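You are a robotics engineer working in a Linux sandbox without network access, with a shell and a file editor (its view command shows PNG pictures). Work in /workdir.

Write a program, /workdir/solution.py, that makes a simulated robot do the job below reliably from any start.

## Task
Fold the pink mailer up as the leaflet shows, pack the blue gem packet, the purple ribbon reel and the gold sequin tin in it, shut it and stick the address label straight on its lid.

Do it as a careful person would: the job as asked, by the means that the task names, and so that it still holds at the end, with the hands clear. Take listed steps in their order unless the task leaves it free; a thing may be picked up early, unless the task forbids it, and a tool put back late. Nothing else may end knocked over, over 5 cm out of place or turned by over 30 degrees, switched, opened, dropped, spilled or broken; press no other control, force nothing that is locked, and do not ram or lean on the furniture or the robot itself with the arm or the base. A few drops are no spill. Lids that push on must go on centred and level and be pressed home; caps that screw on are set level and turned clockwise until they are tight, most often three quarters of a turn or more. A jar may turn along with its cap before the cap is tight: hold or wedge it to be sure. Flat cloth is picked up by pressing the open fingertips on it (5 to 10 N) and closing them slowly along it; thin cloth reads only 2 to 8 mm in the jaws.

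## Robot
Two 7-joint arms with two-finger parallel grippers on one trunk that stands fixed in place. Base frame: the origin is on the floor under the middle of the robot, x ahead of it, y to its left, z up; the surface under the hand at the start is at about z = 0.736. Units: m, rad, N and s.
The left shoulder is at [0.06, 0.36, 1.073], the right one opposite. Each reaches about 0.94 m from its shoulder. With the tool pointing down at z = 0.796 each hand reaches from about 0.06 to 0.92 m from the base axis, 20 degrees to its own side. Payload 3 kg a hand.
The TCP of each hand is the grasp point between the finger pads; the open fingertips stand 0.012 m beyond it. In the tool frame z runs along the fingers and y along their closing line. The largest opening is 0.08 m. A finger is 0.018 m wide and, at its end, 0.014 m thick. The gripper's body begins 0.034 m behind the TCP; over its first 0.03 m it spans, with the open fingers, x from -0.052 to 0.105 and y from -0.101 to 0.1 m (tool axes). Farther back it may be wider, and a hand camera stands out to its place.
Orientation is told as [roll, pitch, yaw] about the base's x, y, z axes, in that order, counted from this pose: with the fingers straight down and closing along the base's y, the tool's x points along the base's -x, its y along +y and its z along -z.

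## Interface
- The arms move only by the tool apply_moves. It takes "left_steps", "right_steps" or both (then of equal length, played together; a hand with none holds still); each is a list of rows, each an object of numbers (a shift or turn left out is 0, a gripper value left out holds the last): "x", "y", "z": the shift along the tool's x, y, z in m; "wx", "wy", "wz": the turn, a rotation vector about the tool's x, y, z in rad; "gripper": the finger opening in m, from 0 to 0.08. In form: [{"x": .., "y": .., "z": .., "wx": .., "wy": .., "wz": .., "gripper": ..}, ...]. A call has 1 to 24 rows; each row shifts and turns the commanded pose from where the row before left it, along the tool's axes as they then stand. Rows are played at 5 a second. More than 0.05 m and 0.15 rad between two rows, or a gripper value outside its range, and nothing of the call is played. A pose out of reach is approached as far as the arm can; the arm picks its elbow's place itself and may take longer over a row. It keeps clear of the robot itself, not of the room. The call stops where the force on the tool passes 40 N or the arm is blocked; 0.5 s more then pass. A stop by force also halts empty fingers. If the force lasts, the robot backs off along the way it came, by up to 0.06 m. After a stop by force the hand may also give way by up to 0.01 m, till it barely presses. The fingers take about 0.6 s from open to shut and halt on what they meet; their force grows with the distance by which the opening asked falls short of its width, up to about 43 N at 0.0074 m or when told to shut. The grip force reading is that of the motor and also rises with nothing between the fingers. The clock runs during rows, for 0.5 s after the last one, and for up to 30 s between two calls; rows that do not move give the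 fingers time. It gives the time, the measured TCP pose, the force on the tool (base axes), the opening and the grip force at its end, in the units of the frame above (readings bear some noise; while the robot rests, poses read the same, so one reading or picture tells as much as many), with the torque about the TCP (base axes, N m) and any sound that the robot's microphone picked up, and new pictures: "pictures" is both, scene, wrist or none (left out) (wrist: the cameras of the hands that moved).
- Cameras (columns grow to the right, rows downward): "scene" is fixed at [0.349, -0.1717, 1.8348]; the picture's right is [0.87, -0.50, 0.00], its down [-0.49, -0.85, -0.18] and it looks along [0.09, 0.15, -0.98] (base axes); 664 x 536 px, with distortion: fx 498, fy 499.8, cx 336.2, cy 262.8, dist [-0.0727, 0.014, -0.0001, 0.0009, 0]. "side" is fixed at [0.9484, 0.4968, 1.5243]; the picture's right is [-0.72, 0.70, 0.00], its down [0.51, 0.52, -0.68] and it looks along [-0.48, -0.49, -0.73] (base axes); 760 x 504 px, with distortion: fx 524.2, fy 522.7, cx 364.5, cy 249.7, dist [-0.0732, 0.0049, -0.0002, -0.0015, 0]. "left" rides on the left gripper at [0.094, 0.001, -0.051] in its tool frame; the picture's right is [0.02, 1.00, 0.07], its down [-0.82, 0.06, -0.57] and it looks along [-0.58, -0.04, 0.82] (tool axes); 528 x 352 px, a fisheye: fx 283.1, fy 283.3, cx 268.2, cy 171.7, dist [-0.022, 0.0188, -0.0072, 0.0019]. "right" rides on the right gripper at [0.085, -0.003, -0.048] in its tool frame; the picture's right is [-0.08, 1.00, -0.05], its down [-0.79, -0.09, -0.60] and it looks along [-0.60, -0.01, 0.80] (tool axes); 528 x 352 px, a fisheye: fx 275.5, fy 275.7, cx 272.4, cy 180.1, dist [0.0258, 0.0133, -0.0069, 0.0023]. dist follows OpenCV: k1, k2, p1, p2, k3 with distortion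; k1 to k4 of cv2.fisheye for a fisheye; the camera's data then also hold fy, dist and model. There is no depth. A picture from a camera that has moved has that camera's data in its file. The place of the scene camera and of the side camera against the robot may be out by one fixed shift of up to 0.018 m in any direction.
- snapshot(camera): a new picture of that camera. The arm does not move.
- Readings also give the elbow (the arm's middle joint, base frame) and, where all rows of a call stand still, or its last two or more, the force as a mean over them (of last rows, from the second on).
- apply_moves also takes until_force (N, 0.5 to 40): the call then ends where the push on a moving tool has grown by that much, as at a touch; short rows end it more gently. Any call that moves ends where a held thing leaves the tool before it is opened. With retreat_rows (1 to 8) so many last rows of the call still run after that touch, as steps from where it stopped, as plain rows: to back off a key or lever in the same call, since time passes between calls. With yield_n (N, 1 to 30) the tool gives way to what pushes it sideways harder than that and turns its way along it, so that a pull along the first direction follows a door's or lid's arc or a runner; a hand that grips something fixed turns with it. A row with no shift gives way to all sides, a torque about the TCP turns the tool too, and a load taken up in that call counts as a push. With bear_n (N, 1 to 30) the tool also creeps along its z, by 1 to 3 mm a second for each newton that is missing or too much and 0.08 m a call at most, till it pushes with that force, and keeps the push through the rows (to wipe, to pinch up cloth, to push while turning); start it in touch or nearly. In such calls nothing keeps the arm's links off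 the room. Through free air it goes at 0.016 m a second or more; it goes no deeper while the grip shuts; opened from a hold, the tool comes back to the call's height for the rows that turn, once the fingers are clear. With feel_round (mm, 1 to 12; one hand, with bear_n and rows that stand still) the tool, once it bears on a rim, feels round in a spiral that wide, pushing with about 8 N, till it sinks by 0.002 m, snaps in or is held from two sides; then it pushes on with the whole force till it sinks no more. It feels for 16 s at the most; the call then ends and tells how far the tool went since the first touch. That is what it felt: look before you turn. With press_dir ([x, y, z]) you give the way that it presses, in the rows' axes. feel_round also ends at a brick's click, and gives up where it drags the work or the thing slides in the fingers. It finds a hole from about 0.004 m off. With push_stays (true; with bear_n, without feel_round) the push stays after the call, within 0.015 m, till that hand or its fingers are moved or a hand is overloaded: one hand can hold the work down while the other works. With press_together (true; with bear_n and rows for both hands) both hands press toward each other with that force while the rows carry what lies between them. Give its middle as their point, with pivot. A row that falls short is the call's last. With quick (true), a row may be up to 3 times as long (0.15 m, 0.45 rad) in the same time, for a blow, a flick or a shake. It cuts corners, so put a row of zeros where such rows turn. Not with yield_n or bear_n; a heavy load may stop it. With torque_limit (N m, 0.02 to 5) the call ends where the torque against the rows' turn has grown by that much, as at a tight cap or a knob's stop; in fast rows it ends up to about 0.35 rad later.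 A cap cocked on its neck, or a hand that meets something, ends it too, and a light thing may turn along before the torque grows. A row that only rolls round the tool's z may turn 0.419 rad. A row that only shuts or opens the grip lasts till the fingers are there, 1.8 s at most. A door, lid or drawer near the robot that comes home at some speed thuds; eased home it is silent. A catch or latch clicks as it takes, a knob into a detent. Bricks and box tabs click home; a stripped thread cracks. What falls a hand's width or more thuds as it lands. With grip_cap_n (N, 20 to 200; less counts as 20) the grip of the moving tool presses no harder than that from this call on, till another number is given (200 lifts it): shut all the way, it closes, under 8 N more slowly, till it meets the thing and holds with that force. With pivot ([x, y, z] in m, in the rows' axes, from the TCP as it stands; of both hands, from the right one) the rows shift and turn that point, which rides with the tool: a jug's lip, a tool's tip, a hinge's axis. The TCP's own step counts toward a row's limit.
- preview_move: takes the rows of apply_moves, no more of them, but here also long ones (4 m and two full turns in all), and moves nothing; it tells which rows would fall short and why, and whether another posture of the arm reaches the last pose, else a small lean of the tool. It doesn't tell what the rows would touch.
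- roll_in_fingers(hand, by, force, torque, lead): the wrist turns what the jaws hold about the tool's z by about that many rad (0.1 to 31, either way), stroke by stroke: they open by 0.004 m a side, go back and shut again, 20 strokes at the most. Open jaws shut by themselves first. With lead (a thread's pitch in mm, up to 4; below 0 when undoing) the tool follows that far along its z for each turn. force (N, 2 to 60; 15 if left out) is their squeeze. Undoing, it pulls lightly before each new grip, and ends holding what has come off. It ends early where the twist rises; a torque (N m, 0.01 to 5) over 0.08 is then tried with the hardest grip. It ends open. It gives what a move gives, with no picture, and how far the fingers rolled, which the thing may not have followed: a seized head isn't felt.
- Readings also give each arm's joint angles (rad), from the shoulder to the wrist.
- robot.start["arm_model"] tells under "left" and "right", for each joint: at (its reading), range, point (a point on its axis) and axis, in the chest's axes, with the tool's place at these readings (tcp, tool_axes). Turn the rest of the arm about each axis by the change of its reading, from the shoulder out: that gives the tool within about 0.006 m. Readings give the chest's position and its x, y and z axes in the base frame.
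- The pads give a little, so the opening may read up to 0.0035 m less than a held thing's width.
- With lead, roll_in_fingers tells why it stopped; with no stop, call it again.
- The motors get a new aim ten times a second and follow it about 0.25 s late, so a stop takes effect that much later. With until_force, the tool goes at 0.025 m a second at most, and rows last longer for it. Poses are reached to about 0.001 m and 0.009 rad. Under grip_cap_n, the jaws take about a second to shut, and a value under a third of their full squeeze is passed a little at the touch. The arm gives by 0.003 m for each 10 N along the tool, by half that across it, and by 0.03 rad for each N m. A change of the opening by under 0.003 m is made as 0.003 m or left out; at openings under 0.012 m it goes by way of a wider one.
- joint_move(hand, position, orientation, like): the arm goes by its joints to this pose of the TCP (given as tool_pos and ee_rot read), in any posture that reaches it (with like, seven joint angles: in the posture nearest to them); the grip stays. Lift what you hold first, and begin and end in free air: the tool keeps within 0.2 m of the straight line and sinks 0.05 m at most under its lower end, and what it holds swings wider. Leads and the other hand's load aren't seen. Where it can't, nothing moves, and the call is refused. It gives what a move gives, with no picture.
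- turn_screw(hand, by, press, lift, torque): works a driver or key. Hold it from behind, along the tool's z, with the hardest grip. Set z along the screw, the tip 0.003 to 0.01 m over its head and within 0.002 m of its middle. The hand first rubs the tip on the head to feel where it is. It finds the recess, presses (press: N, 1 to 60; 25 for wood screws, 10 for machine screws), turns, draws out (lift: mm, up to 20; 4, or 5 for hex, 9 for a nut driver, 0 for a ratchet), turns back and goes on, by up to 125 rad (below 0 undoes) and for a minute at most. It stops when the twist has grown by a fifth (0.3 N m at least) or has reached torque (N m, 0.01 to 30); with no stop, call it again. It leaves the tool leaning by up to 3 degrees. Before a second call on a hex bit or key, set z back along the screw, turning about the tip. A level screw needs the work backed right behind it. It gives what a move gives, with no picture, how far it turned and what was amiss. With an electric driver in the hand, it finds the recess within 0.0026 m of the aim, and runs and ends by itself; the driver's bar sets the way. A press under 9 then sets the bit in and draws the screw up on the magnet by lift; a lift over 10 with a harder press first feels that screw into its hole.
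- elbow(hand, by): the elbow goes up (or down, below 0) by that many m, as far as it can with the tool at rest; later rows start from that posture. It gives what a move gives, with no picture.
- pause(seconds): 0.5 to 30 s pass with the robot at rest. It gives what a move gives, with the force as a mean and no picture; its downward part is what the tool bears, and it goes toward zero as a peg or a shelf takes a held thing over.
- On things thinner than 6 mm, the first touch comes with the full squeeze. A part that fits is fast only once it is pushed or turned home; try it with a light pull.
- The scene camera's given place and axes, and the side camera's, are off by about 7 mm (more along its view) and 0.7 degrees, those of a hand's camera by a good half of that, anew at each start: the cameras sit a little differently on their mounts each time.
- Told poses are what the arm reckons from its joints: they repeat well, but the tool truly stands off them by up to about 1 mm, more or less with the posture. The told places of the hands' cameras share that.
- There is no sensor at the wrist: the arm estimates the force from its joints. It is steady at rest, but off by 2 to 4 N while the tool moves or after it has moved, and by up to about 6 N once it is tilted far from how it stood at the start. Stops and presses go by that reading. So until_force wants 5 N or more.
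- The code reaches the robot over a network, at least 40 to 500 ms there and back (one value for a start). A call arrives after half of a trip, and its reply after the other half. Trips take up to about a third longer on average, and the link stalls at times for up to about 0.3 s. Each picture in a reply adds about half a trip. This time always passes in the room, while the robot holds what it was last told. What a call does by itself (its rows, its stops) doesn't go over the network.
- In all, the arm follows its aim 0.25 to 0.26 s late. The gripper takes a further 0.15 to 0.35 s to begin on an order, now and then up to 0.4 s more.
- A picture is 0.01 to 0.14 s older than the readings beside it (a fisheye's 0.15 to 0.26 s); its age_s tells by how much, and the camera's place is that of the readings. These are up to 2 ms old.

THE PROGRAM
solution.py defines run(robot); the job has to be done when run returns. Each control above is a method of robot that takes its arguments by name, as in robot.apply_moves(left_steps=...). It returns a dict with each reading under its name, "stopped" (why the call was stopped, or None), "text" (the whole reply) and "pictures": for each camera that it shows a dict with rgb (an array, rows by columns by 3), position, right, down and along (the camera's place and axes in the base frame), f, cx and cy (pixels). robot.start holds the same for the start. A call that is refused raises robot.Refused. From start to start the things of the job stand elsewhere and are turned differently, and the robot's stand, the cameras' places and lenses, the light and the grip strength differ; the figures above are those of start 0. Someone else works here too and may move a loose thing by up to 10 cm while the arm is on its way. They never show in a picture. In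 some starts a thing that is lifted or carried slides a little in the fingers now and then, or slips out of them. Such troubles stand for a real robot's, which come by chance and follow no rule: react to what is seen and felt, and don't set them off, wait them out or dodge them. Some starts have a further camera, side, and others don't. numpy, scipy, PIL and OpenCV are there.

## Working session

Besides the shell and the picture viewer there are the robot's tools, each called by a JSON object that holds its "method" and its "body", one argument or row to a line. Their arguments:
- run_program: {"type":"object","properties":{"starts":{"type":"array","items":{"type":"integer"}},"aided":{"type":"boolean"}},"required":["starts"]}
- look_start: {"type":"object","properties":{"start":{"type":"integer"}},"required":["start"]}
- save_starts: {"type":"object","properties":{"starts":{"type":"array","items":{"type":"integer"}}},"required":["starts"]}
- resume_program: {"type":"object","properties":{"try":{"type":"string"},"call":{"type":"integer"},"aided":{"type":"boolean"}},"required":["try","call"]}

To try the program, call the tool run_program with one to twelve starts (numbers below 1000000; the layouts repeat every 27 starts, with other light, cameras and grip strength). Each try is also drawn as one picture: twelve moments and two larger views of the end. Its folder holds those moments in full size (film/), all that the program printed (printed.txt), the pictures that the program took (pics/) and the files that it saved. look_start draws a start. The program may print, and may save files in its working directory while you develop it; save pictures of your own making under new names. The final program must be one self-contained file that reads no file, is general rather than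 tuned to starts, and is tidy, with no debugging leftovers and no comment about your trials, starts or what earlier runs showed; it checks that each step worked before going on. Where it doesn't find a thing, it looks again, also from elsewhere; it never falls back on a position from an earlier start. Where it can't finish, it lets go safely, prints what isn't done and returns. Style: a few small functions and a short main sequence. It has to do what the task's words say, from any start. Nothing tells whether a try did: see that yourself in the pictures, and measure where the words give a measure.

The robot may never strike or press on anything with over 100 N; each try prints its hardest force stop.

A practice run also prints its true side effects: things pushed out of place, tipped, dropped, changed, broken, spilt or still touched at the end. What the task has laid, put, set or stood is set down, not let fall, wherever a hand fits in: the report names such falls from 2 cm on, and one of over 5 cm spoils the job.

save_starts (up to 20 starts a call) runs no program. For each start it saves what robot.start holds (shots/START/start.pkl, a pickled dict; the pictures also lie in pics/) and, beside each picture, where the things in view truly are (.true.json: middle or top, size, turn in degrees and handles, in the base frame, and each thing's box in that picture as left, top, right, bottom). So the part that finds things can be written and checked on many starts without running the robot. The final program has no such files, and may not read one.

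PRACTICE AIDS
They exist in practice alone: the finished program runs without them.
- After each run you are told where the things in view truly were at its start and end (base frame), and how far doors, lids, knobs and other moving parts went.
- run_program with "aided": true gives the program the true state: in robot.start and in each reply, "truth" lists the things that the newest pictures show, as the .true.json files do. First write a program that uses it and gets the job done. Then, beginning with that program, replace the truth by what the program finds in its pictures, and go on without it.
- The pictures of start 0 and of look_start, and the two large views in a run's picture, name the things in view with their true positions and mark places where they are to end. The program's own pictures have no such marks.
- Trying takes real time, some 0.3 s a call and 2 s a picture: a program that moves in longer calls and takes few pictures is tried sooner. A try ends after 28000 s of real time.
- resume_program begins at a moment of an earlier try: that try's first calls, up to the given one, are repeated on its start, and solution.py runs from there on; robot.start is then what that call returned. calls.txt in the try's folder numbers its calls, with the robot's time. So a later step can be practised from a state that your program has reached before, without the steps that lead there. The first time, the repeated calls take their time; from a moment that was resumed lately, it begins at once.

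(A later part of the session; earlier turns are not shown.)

```bash
cd /workdir && wc -l src/*.py && cat mk && cat src/base.py
```

```text
  245 src/base.py
  112 src/dbg.py
   31 src/e1.py
   14 src/e2.py
   28 src/e3.py
   82 src/eyes.py
   88 src/find.py
  305 src/fold.py
   87 src/main.py
    5 src/pv.py
    2 src/r.py
  231 src/see.py
   31 src/stub.py
   35 src/t1.py
    5 src/t2.py
   31 src/t3.py
  250 src/things.py
   63 src/true.py
 1645 total
#!/bin/bash
# mk [extra]: debug build -> solution.py ; mk stub -> /tmp/mocksol.py ; mk replay RUN CALL ; mk final
cd /workdir/src; MAIN="base.py see.py eyes.py find.py things.py fold.py main.py"
case "$1" in
stub) cat $MAIN dbg.py stub.py > /tmp/mocksol.py; exit;;
replay) python3 ../dev/ren.py $2 >/dev/null; (cat $MAIN dbg.py; echo "REPLAY = '$(ls -d /workdir/runs/$2* | head -1)', $3") > ../solution.py;;
final) cat $MAIN | sed -E '/^ *[DS]\(a[,)]/d; s/; D\(a[,)].*$//' > ../solution.py;;
*) cat $MAIN dbg.py $(for f in "$@"; do echo $f.py; done) > ../solution.py;;
esac
python3 -m py_compile ../solution.py
import re
from contextlib import suppress
from functools import partial

import cv2
import numpy as np
from scipy.ndimage import gaussian_filter, gaussian_filter1d, grey_closing, minimum_filter
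from scipy.optimize import least_squares
from scipy.spatial.transform import Rotation as Rot

DOWN = np.diag([-1.0, 1.0, -1.0])
HANDS = ("left", "right")
X, Y, Z = np.eye(3)
SHOULDER = {"left": np.array([0.06, 0.36, 1.073]), "right": np.array([0.06, -0.36, 1.073])}


def unit(v):
    v = np.asarray(v, float)
    return v / np.linalg.norm(v)


def turn(axis, deg):
    return Rot.from_rotvec(unit(axis) * np.radians(deg)).as_matrix()


def axes(z, x):
    """Tool axes with the fingers along z and the camera side towards x."""
    z = unit(z)
    x = unit(np.asarray(x, float) - z * np.dot(x, z))
    return np.column_stack([x, np.cross(z, x), z])


def project(cam, pts):
    """Where points show in the picture of a hand's fisheye camera."""
    d = np.asarray(pts, float) - cam["position"]
    x, y = d @ cam["right"], d @ cam["down"]
    r = np.hypot(x, y) + 1e-12
    t = np.minimum(np.arctan2(r, d @ cam["along"]), 1.4)
    s = t * np.polyval([*cam["dist"][::-1], 1], t * t) / r
    return np.stack([cam["f"] * x * s + cam["cx"], cam["fy"] * y * s + cam["cy"]], -1)


class Unfinished(Exception):
    """A step has not worked, and trying again has not helped."""


class Bumped(Unfinished):
    """A hand has met something where it should have moved freely."""


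def row(start, end):
    """The row of a move from one pose to another."""
    shift = start[1].T @ (end[0] - start[0])
    return dict(zip(("x", "y", "z", "wx", "wy", "wz"), map(float, (*shift, *Rot.from_matrix(start[1].T @ end[1]).as_rotvec()))))


class Arms:
    """Both hands, moved by absolute poses: (position, tool axes, opening), where None keeps the last value."""

    def __init__(self, robot):
        self.robot = robot
        self.last = robot.start
        if "left_tool_pos" not in self.last:
            self.last = robot.pause(seconds=0.5)
        self.aim = {h: self.pose(h) for h in HANDS}
        self.clicks, self.holds = 0, {}

    def pose(self, hand):
        r = self.last
        return np.array(r[hand + "_tool_pos"]), Rot.from_euler("xyz", r[hand + "_ee_rot"]).as_matrix() @ DOWN

    def force(self, hand):
        return np.array(self.last[hand + "_ft_force"])

    def width(self, hand):
        return self.last[hand + "_gripper_width"] * 1000

    def look(self, hand):
        return self.robot.snapshot(camera=hand)["pictures"][hand]

    def reaches(self, hand, *poses):
        rows = list(map(row, (self.aim[hand], *poses), poses))
        return "fall short" not in self.robot.preview_move(**{hand + "_steps": rows})["text"]

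    def trim(self, hand, share):
        """Draw the reckoned aim towards the measured pose."""
        (p, R), (q, S) = self.aim[hand], self.pose(hand)
        share = 1.0 if np.linalg.norm(q - p) > 0.002 else share
        self.aim[hand] = p + share * (q - p), R @ Rot.from_rotvec(share * Rot.from_matrix(R.T @ S).as_rotvec()).as_matrix()

    def go(self, step=0.045, spin=0.14, **kw):
        """Each hand follows its list of poses, side by side; after one jolt in a wanted contact, the move goes on."""
        ways = {h: kw.pop(h) for h in HANDS if h in kw}
        ways = {h: [w] if isinstance(w, tuple) else list(w) for h, w in ways.items()}
        at = dict(self.aim)
        track = {h: [] for h in ways}
        for i in range(max(map(len, ways.values()))):
            to, n = {}, 1
            for h, w in ways.items():
                p, R, g = (tuple(w[i]) + (None, None))[:3] if i < len(w) else (None, None, None)
                p = at[h][0] if p is None else np.asarray(p, float)
                R = at[h][1] if R is None else R
                rv = Rot.from_matrix(at[h][1].T @ R).as_rotvec()
                to[h] = p, R, g, rv
                n = max(n, int(np.ceil(max(np.linalg.norm(p - at[h][0]) / step, np.linalg.norm(rv) / spin) - 1e-6)))
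            for h, (p, R, g, rv) in to.items():
                for t in np.arange(1, n + 1) / n:
                    track[h].append((at[h][0] + t * (p - at[h][0]), at[h][1] @ Rot.from_rotvec(t * rv).as_matrix(), g))
                at[h] = p, R
        jolts = 0
        while any(track.values()):
            part, done = {h: t[:24] for h, t in track.items()}, 24
            stop = self.play(part, **kw)
            if stop and "passed its limit" in stop:
                for hand, push in list(self.holds.items()):
                    self.press(hand, *push)
                jolts += 1
                if "bear_n" in kw or "until_force" in kw and any(f"({h} hand)" in stop for h in part):
                    return stop
                if jolts > 1 or not kw and any(f"({h} hand)" in stop for h in part):
                    raise Bumped(stop)
                done = int(re.search(r"row (\d+)|$", stop)[1] or 1) - 1
            elif stop and "blocked" in stop:
                raise Bumped(stop)
            elif stop or "bear_n" not in kw and any(np.linalg.norm(self.aim[h][0] - t[-1][0]) > 0.004 for h, t in part.items()):
                return stop or "out of reach"
            track = {h: t[done:] for h, t in track.items()}

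    def play(self, tracks, pushing=False, **kw):
        steps = {}
        for hand, track in tracks.items():
            self.holds.pop(hand, None)
            rows = steps[hand + "_steps"] = []
            for p, R, g in track:
                rows.append(row(self.aim[hand], (p, R)))
                if g is not None:
                    rows[-1]["gripper"] = float(g)
                self.aim[hand] = p, R
        self.last = self.robot.apply_moves(**steps, **kw)
        self.clicks += "click" in str(self.last.get("heard"))
        for hand in HANDS:
            if self.last["stopped"] or hand in tracks and "bear_n" in kw:
                self.trim(hand, 1.0)
            elif hand in tracks and not pushing:
                self.trim(hand, 0.4)
        return self.last["stopped"]

    def press(self, hand, force, way=-Z, shift=0):
        """Push that way, and keep pushing until the hand is moved."""
        p, R = self.aim[hand]
        for _ in range(3):
            track = [(q, R, None) for q in np.linspace(self.aim[hand][0], p + shift, 2 + int(np.linalg.norm(shift) / 0.002))[1:]]
            if not self.play({hand: track + track[-1:] * 4}, bear_n=force, push_stays=True, press_dir=(R.T @ way).tolist()):
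                break
        self.holds[hand] = force, way

    def straighten(self, hand):
        """Bring a strayed elbow back into the plane of the arm, with the hand pointing down."""
        q = self.last[hand + "_joint angles"]
        if max(abs(q[2]), abs(q[4])) > 0.2:
            p = self.last[hand + "_tool_pos"]
            swing = np.arctan2(0.36 + (p[1] if hand == "right" else -p[1]), p[0] - 0.06)
            self.last = self.robot.joint_move(hand=hand, position=p, orientation=self.last[hand + "_ee_rot"],
                                              like=[float(swing), q[1], 0, q[3], 0, q[5], q[6] + q[4]])
            self.trim(hand, 1.0)

    def touch(self, hand, depth=20):
        """Straight down to the first touch; gives the height of the TCP there."""
        self.go(step=0.0015, until_force=5, **{hand: (self.aim[hand][0] - depth / 1000 * Z,)})
        return self.pose(hand)[0][2]


class Frame:
    """A frame on the table, in mm; it may be mirrored."""

    def __init__(self, origin, M):
        self.O, self.M = np.array(origin, float), M
        self.yaw = np.degrees(np.arctan2(M[1, 0], M[0, 0]))

    def P(self, x, y, z):
        return self.O + self.M @ np.array([x, y, z]) / 1000

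    def local(self, pts):
        return (pts - self.O) @ self.M * 1000

    def sub(self, x, y, yaw=0):
        return Frame(self.P(x, y, 0), self.M @ turn(Z, yaw))

    def side(self, hand):
        """The frame whose x points to that hand's side."""
        return Frame(self.O, self.M @ np.diag([1 if hand == "right" else -1, 1, 1]))

    def of(self, pose, pt=(0, 0, 12)):
        """Where the point pt of a tool in that pose is."""
        return self.M.T @ ((pose[0] - self.O) * 1000 + pose[1] @ np.multiply(pt, (1, np.linalg.det(self.M), 1)))

    def at(self, x, y, z, R, pt=(0, 0, 12), g=None):
        """The pose that puts the point pt of a tool with the axes R at x, y, z."""
        R = self.M @ R
        return self.P(x, y, z) - R @ np.array(pt) / 1000, axes(R[:, 2], R[:, 0]), None if g is None else g / 1000


OUT, FRONT = axes(-Z, X), axes(-Z, -Y)
TIP, HEEL, TOE, TCP = (0, 0, 12), (-9, 0, 12), (9, 0, 12), (0, 0, 0)
OTHER = dict(zip(HANDS, HANDS[::-1]))


def wrap(deg):
    return (deg + 180) % 360 - 180


def polar(r, deg):
    return r * np.cos(np.radians(deg)), r * np.sin(np.radians(deg))


def move(a, hand, way, step=45, **kw):
    return a.go(step=step / 1000, **{hand: way}, **kw)


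def rise(a, hand, by=60, g=None):
    move(a, hand, (a.aim[hand][0] + by / 1000 * Z, None, None if g is None else g / 1000))


def jaws(a, hand, g, force=200):
    for _ in range(3):
        if not move(a, hand, [(None, None, g / 1000)] * 8, pushing=True, grip_cap_n=force):
            break
    return a.width(hand)


def wait(a, seconds):
    a.last = a.robot.pause(seconds=seconds)


def home(a, y, *hands):
    """Park hands high up, to the sides of the work at y."""
    a.go(**{h: ((0.52, y + (0.33 if h == "left" else -0.33), 1.04), DOWN, 0.08) for h in hands})
    for hand in hands:
        a.straighten(hand)


def insist(step, *args):
    """Repeat a step until it tells that it has worked."""
    if not any(step(*args) for _ in range(3)):
        raise Unfinished(f"the step '{step.__name__}' has failed three times")
```

```bash
cd /workdir && cat src/fold.py src/main.py
```

```text
LABEL_GRIP = -10, -25


def back(R, g=0):
    """The tip of the finger back that faces -x."""
    return 0, -(14 + g / 2) * np.sign(R[0, 1]), 12


def hold(a, hand, f, R, pt, g=0, z=3, force=22, slant=0):
    """Press on the card at the origin of f and keep pressing."""
    move(a, hand, [f.at(0, 0, z + h, R, pt, g) for h in (110, 50, 27, 15, 9, 7, 6)])
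    a.touch(hand)
    a.press(hand, force, f.M @ turn(Y, slant) @ -Z)


def clear(a, f, *hands, height=130):
    """Let go of the card and lift these hands clear of it."""
    for hand in hands:
        if a.last[hand + "_gripper_force"] > 10 and 1.5 < a.width(hand) < 30:
            jaws(a, hand, 60)
    a.go(**{h: (a.aim[h][0] + max(0, height - f.of(a.aim[h])[2]) / 1000 * Z,) for h in hands})


def pry(a, hand, f, L, R=FRONT, g=0, slide=0):
    """Lift a flat flap of length L, whose crease is the y axis of f, with the back of a finger on its edge."""
    def at(x, z, y=0):
        return f.at(x, y, z, turn(Y, -2) @ R, back(R, g), g)

    def arc(t):
        x, z = polar(L - np.interp(t, (0, 10, 45), (3, 4.5, 5)), t)
        return at(x - extra, floor + z)
    move(a, hand, [at(L + 10, 110, slide), at(L + 10, 50, slide)])
    move(a, hand, [at(L - 6, z) for z in (30, 18, 12, 10, 9)])
    a.touch(hand)
    floor, extra = f.of(a.pose(hand), back(R, g))[2] - 3.1, 0
    move(a, hand, at(L - 6, floor + 7))
    for lift in (30, 45):
        move(a, hand, [at(L + 6, floor + 7), at(L + 6, floor), at(L + 3, floor)], 3)
        move(a, hand, arc(0), 1.5, pushing=True)
        while f.of(a.pose(hand))[0] - f.of(a.aim[hand])[0] < 1.2 and extra < 4:
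            extra += 1
            move(a, hand, arc(0), pushing=True)
        move(a, hand, [arc(t) for t in range(0, lift + 1, 5)], 2.5, pushing=True); D(a, 'pry%.1f e%d' % (floor, extra))
    move(a, hand, [at(L + 12, floor + 15), at(L + 12, floor + 15, slide)], 8); D(a)


def fold(a, hand, f, L, top, R=FRONT, g=0, seconds=15):
    """Push a lifted flap over and hold it there, so that it springs back to about three fifths of that angle."""
    def at(x, z, lean=-2):
        return f.at(x, 0, z, turn(Y, lean) @ R, back(R, g), g)

    def arc(t):
        x, z = np.add(polar(L - np.interp(t, (45, 90), (5, 12)), t), polar(1.5, t - 90))
        return at(x, z + 1.5, np.interp(t, (40, 80), (-2, 15 - g / 8)))
    move(a, hand, [at(L + 12, z) for z in (15, 8, 4, 2, 2)])
    move(a, hand, [arc(t) for t in range(2, 40, 3)], 3)
    move(a, hand, [arc(t) for t in (*np.linspace(40, top, 22), top)], pushing=True); D(a, 'fold', hand)
    wait(a, seconds)
    move(a, hand, [arc(t) for t in np.linspace(top, 70, 8)] + [at(L, 60), at(L, 130)]); D(a, '>')


def front_wall(a, m):
    f = m.frame
    with suppress(Bumped):
        hold(a, "left", f.sub(-42, 37, 98), turn(Y, 42) @ DOWN, HEEL, 70)
        if m.angles["front"] < 20:
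            pry(a, "right", f.sub(-35, -51.5, -90), 60.5, axes(-Z, Y), 56, 90)
        fold(a, "right", f.sub(55, -48.5, -90), 60.5, 162, axes(-Z, Y), 56)
    clear(a, f, *HANDS)
    m.locate(*HANDS, bent={"front": 92, "left front ear": -30, "right front ear": -30})
    return m.angles["front"] > 80


def front_ear(a, hand, s):
    def at(t, z=26, out=0):
        x, y = np.add(polar(36, t), polar(1.5 + abs(polar(9, t)[0]), t - 90))
        return s.at(85 + x, y - 51.5 - out, z, turn(Y, 15) @ FRONT, back(FRONT), 0)
    move(a, hand, [at(-65, z, 22) for z in (110, 60, 40, 30, 26)])
    move(a, hand, [at(t) for t in np.linspace(-65, 60, 18)])
    move(a, hand, [at(t) for t in np.linspace(60, 158, 14)] + [at(158)]); D(a, 'sweep')
    wait(a, 15)
    move(a, hand, [at(t) for t in np.linspace(158, 65, 8)] + [at(65, 130)]); D(a, '>')


def ears(a, m, hand):
    s, rear, front = m.frame.side(hand), hand + " back ear", hand + " front ear"
    with suppress(Bumped):
        hold(a, OTHER[hand], s.sub(-65, 180), turn(Y, -15) @ FRONT, back(FRONT))
        if m.angles[rear] < 35:
            pry(a, hand, s.sub(85, 76), 47)
        if m.angles[rear] < 65:
            fold(a, hand, s.sub(84, 76), 47, 151)
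        if m.angles[front] < 65:
            front_ear(a, hand, s)
    clear(a, s, *HANDS)
    m.locate(*HANDS, bent={rear: 90, front: 90})
    return min(m.angles[rear], m.angles[front]) >= 65


def back_wall(a, m):
    def at(t, g=None, out=0):
        y, z = np.add(polar(42, t), polar(38, t + 90))
        return f.at(85, 51.5 + y - t / 7, 1.5 + z, turn(X, min(t + first, last)) @ FRONT, (0, 0, out), g)
    f = m.frame
    s = f.side("left")
    reach = np.hypot(*(f.P(85, 200, 0) - SHOULDER["right"])[:2])
    first, last = np.interp(reach, (0.72, 0.8), (-40, -22)), np.interp(reach, (0.62, 0.72), (10, 24))
    start = max(0, m.angles["back"])
    with suppress(Bumped):
        hold(a, "left", s.sub(125, 0), turn(Y, 40) @ DOWN, HEEL, 66, force=24)
        if start < 10:
            pry(a, "right", f.sub(153, 22), 63)
            m.angles["right inner"] = 11
            rise(a, "right", 90)
        move(a, "right", [f.at(85, 90 - 1.2 * start, 100 + start, FRONT, g=40)] + [at(start, 40, out) for out in (40, 15, 4, 0)])
        if jaws(a, "right", 0, 20) > 1.5:
            move(a, "right", [at(t) for t in np.linspace(start, max(56, start), 15)], pushing=True)
            move(a, "right", [at(t) for t in np.linspace(max(56, start), 90, 22)], pushing=True); D(a, 'up', 'right')
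            move(a, "left", s.at(160, 0, 60, turn(Y, 40) @ DOWN))
            if keep_upright(a, m):
                return True
    clear(a, f, *HANDS)
    m.locate(*HANDS, bent={"back": 50})


def keep_upright(a, m):
    """The left hand takes the raised back wall over by the top of its ear, and shifts that until the wall stands square."""
    s = m.locate("left", bent={"back": 85}).side("left")
    hold(a, "left", s.sub(85, 25 + polar(59, m.angles["back"])[0]), turn(Y, 18) @ turn(X, 14) @ FRONT, back(FRONT, 66), 80, 60, 18); D(a, 'hold')
    jaws(a, "right", 30)
    move(a, "right", (a.aim["right"][0] - 0.06 * a.aim["right"][1][:, 2],))
    for _ in range(5):
        f = m.locate("right", bent={"back": m.angles["back"]})
        off = m.angles["back"] - 88
        if not 2 < abs(off) < 15:
            break
        a.press("left", 18, shift=f.M @ Y * off * 0.001); D(a, 'trim')
    return abs(off) < 3


def side_wall(a, m, hand):
    def lift(t, g=None, out=0):
        x, z = polar(np.interp(t, (0, 30), (68, 65)), t)
        return s.at(88.2 + x, -18, 1.5 + z, turn(Y, -t / 7) @ FRONT, (0, 0, 42 + out), g)
    s, y = m.frame.side(hand), 26 if hand == "right" else -22
    outer, top, inner = (f"{hand} {part}" for part in ("outer", "top", "inner"))
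    with suppress(Bumped):
        if m.angles[outer] + m.angles[top] + m.angles[inner] < 8:
            pry(a, hand, s.sub(153, y), 63)
        move(a, hand, s.at(245, y, 50, FRONT, g=0))
        fold(a, hand, s.sub(153, y), 63, 140, seconds=1)
        move(a, hand, [lift(0, 70, out) for out in (70, 30, 10, 0)])
        if jaws(a, hand, 0, 20) > 1.5:
            move(a, hand, [lift(t) for t in np.linspace(0, 85, 24)], pushing=True); D(a, 'up w%.1f' % a.width(hand), hand)
            wait(a, 8)
            move(a, hand, [lift(t) for t in np.linspace(85, 55, 6)], pushing=True)
    clear(a, s, hand); D(a, 'rest')
    m.locate(hand, bent={outer: 50, inner: 42})
    return m.angles[outer] > 25 and m.angles[inner] > 20


def roll_in(a, m, hand):
    def at(x, z, g=52, lean=15):
        return s.at(x, -12, z, turn(Y, lean) @ FRONT, (0, -g / 2, 12), g)
    s = m.frame.side(hand)
    move(a, hand, [at(230, 130), at(230, 72)], 30)
    move(a, hand, [at(128, 72), at(118, 55)], 5)
    move(a, hand, at(90, 53), 3); D(a, 'in')
    move(a, hand, at(90, 24), 2, pushing=True); D(a, 'down', hand)
    for g, lean in ((42, 8), (32, 0), (24, 0), (17, 0), (11, 0)):
        move(a, hand, at(90, 26, g, lean)[:2], 3, pushing=True)
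        jaws(a, hand, g, 20)
    move(a, hand, at(90, 20, 11, 0)[:2], 1, pushing=True)
    if not lock(a, hand, s):
        raise Unfinished(f"the {hand} wall's tab doesn't go into its slot")
    jaws(a, hand, 40)
    a.go(**{h: (a.aim[h][0] + 0.07 * Z,) for h in HANDS})
    m.fix(*(f"{hand} {part}" for part in ("outer", "top", "inner", "front ear", "back ear")))
    m.angles.update(front=89, back=89)
    m.locate(*HANDS)


def lock(a, hand, s):
    """Press the wall's top down with the palm, while the jaws guide its tab into the slot, until it clicks home."""
    def bear(*stages):
        for force, g in stages:
            move(a, hand, [(None, None, g)] + [(None,)] * 6, bear_n=force)
    clicks = a.clicks
    bear((12, None))
    rise(a, OTHER[hand], 30)
    for attempt in range(8):
        bear((5, None))
        jaws(a, hand, 0, 20)
        bear((20, None), *[(29, None)] * 7 * min(attempt, 2), (24, 0.014), (25, None)); D(a, 'z%.1f' % s.of(a.pose(hand))[2])
        if a.clicks > clicks or s.of(a.pose(hand))[2] < 17.3:
            bear((25, 0.018), (29, None), (29, None))
            return True


def anchor(a, m, hand):
    hold(a, hand, m.frame.side(hand).sub(76, -22), turn(Y, 5) @ FRONT, back(FRONT, 80), 80, 64, 24); D(a, 'anchor')


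def brace(a, m, hand):
    """Hold the box down by the front end of a side wall, clear of the lid's sweep."""
    hold(a, hand, m.frame.side(hand).sub(84, -30), turn(Y, 24) @ OUT, (-9, -47, 12), 80, 66.5, 22, 12)
    m.locate(OTHER[hand])


def wing(a, m, hand):
    def at(t, z=122, over=0):
        x, y = np.add(polar(40, t), polar(1.5 + abs(polar(9, t)[0]), t - 90))
        return s.at(77 + x, 53 - y + over, z, turn(X, np.interp(t, (45, 120), (0, 18))) @ turn(Y, 28) @ FRONT, back(FRONT, 80), 80)
    s = m.frame.side(hand)
    with suppress(Bumped):
        move(a, hand, [s.at(170, 40, 200, turn(Y, 28) @ FRONT, back(FRONT, 80), 80), at(-12, 170), at(-12, 135), at(-12)])
        move(a, hand, [at(t) for t in np.linspace(-12, 70, 14)])
        move(a, hand, [at(t) for t in np.linspace(70, 150, 14)] + [at(150)])
        move(a, hand, at(150, over=12), 3); D(a, 'wing')
        wait(a, 15)
        move(a, hand, [at(t) for t in np.linspace(150, 65, 10)] + [at(65, 200)]); D(a, '>')
    clear(a, s, hand, height=175)
    m.locate(hand, bent={hand + " wing": 92})
    return m.angles[hand + " wing"] > 80


def corner(lid, tuck=0, r=0):
    """y and z of the point r along the tuck flap."""
    z, y = np.add(polar(99.5, lid), polar(r, lid + tuck))
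    return 52 - y, 62.7 + z


def crease_tuck(a, m):
    def at(t, g=None, r=24):
        return f.at(35, *corner(-25 * t, 85 * t, r), turn(X, 60 * t) @ OUT, TIP, g)
    f = m.frame
    move(a, "right", [f.at(150, 0, 260, OUT, g=50), at(0, 50, 90), at(0, 50, 40), at(0, 50)])
    jaws(a, "right", 0, 30)
    move(a, "right", [at(t) for t in np.linspace(0, 1, 20)], pushing=True); D(a, 'bent')
    wait(a, 15)
    move(a, "right", f.at(35, *corner(0, 50, 24), turn(X, 50) @ OUT), 5, pushing=True)
    jaws(a, "right", 56); D(a, '>')
    move(a, "right", f.at(35, *corner(0, 50, 90), turn(X, 50) @ OUT), 20)
    m.locate("right", bent={"tuck": 47, "lid": -3})
    return m.angles["tuck"] > 30


def swing_lid(a, m):
    """Take the corner of lid and tuck flap between the fingers and lead the flap in behind the front wall."""
    def at(lid, tuck):
        y, z = corner(lid)
        slope = np.tan(np.radians(180 - lid - tuck))
        deep = (43 - 1.5 / np.cos(np.radians(lid))) / (np.tan(np.radians(lid)) + slope)
        return f.at(36, y - deep * slope + 21, z - deep, OUT, TIP, 44)
    f = m.frame
    move(a, "right", [f.at(36, 10, 260, OUT, g=28), f.at(36, 52, 225, OUT), f.at(36, 52, 205, OUT)])
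    move(a, "right", f.at(36, 52, 168, OUT), 3, pushing=True); D(a, 'over')
    move(a, "right", [f.at(36, 66 - g / 2, 168, OUT, g=g) for g in (32, 36, 40, 44, 44)], pushing=True)
    move(a, "right", [f.at(36, 44, 156, OUT), at(0, 110), at(10, 112)], 3, pushing=True); D(a)
    for way in ([(20, 113), (28, 114), (35, 114)], [(44, 115), (52, 115), (56, 115), (60, 115), (64, 112)],
                [(70, 107), (76, 102), (82, 97), (86, 94), (88, 92)]):
        move(a, "right", [at(*w) for w in way], 3, pushing=True); D(a, '', 'right')
    for _ in range(2):
        move(a, "right", [(None,)] * 6, bear_n=17); D(a, 'press')
    clear(a, f, *HANDS)
    m.locate(*HANDS, bent={"lid": 91, "tuck": 89}, view=LID_VIEW)
    return m.angles["lid"] > 75


def take_label(a, table):
    """Pinch the overhanging end of the label from its left, with the hand as flat as the arm's reach allows, and peel it off."""
    l = table.locate_label()
    for lean, yaw in ((55, 0), (50, 0), (46, 0), (46, 6), (44, 12), (42, 20)):
        grip, R = l.sub(*LABEL_GRIP, yaw), turn(Y, -lean) @ FRONT
        if np.linalg.norm(grip.at(-30, 0, 0, R, (0, 0, 230))[0] - SHOULDER["right"]) < 0.79:
            break
    table.grip_yaw = yaw; D(a, "grip%d,%d" % (lean, yaw))
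    move(a, "right", [grip.at(-30, 0, 60, R, g=40), grip.at(-30, 0, 22, R)])
    move(a, "right", grip.at(0, 0, 0, R), 5)
    for g in (20, 8, 0):
        jaws(a, "right", g, 30)
    move(a, "right", grip.at(0, 0, 60, R), 3); D(a, 'w%.2f' % a.width('right'))
    return fit_label(table.eyes.shoot(right=(None,)), l)[1] < 0.5


def stick_label(a, table, l):
    """Lay the label on the lid, pin it with one finger, draw the other off its glue and dab it down."""
    def pin(z, g):
        return grip.at(22, 0, z, turn(Y, 5) @ FRONT, (0, -g / 2, 12), g)
    grip, R = l.sub(*LABEL_GRIP, table.grip_yaw), turn(Y, -27) @ FRONT
    move(a, "right", [grip.at(18, 0, 90, R), grip.at(18, 0, 45, R)], 30)
    move(a, "right", [grip.at(18, 0, 33, R), grip.at(9, 0, 26, R), grip.at(0, 0, 14, R)], 2)
    move(a, "right", [grip.at(0, 0, 14, R, (0, g / 2, 12), g) for g in (4, 8, 12, 16, 20, 24, 24, 24)])
    move(a, "right", pin(7, 24), 2)
    a.touch("right")
    z = grip.of(a.pose("right"), (0, -12, 12))[2]
    for gs in ([24] * 3, range(27, 43, 3), range(45, 61, 3)):
        move(a, "right", [pin(z - 3, g) for g in gs], pushing=True)
    rise(a, "right", 20)
    jaws(a, "right", 0)
    for y in (-25, -8, 8, 25):
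        move(a, "right", [l.at(x, y, z + h, FRONT) for x in (13, -13) for h in (6, 6, 2, 0, -2, -4, -5, -5, -5, 6)], 30, pushing=True)
    rise(a, "right")


def fold_up(a, table, m):
    make_room(a, table, m)
    S(a, 'F')
    insist(front_wall, a, m)
    for hand in ("right", "left"):
        S(a, 'ears ' + hand[0])
        insist(ears, a, m, hand)
    S(a, 'B')
    insist(back_wall, a, m)
    for hand in ("right", "left"):
        S(a, 'side ' + hand[0])
        insist(side_wall, a, m, hand)
        S(a, 'roll ' + hand[0])
        roll_in(a, m, hand)
        anchor(a, m, hand)
        m.locate(OTHER[hand])
    rise(a, "left")
    m.fix("front", "back")
    m.loose.add("lid")
    m.locate(*HANDS)


def pack_all(a, table, m):
    for name in FINDERS:
        S(a, name[:3])
        insist(pack, a, table, m, name)


def shut(a, table, m):
    S(a, 'wing l')
    brace(a, m, "right")
    insist(wing, a, m, "left")
    rise(a, "right")
    m.locate(*HANDS)
    S(a, 'wing r')
    brace(a, m, "left")
    insist(wing, a, m, "right")
    S(a, 'tuck')
    insist(crease_tuck, a, m)
    S(a, 'shut')
    if not swing_lid(a, m):
        raise Unfinished("the lid doesn't stay down")
    m.fix("left wing", "right wing", "tuck", "lid")
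    m.locate(*HANDS)


def label(a, table, m):
    S(a, 'label')
    home(a, m.frame.O[1], *HANDS)
    insist(take_label, a, table)
    stick_label(a, table, Frame(m.frame.P(20, 0, 62.5), m.frame.M))
    f = m.locate(*HANDS)
    shots = table.eyes.shoot(left=f.at(-300, 0, 240, FRONT), right=f.at(20, -10, 170, FRONT))[1:]
    l = find_label(shots, f.P(20, 0, 0), (50, 60), 1, 63, (box(-45, 45, -48, 48), -0.8))
    if not l or fit_label(shots, l)[1] < 0.5:
        raise Unfinished("the label isn't to be seen on the lid")


def let_go(a):
    """Set down what is carried, open the jaws and take the hands away."""
    for hand in HANDS:
        if a.last[hand + "_gripper_force"] > 10 and a.width(hand) > 30:
            a.touch(hand, 200)
        jaws(a, hand, min(80, a.width(hand) + 25))
    for hand in HANDS:
        rise(a, hand, max(0, 1.02 - a.aim[hand][0][2]) * 1000)
    home(a, 0.05, *HANDS)


def run(robot):
    a = Arms(robot)
    eyes = Eyes(a)
    jobs = {"folding the mailer": fold_up, "packing it": pack_all, "shutting it": shut, "labelling it": label}
    try:
        S(a, 'survey')
        shots, frame = survey(a, eyes)
        home(a, 0.05, *HANDS)
        table, m = Table(eyes, shots, frame.O[2]), Mailer(eyes, frame)
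        S(a, 'room')
        for name in list(jobs):
            jobs[name](a, table, m)
            del jobs[name]
    except (Unfinished, robot.Refused) as trouble:
        print(f"Not done: {', '.join(jobs)}; {trouble}.")
    let_go(a)
```

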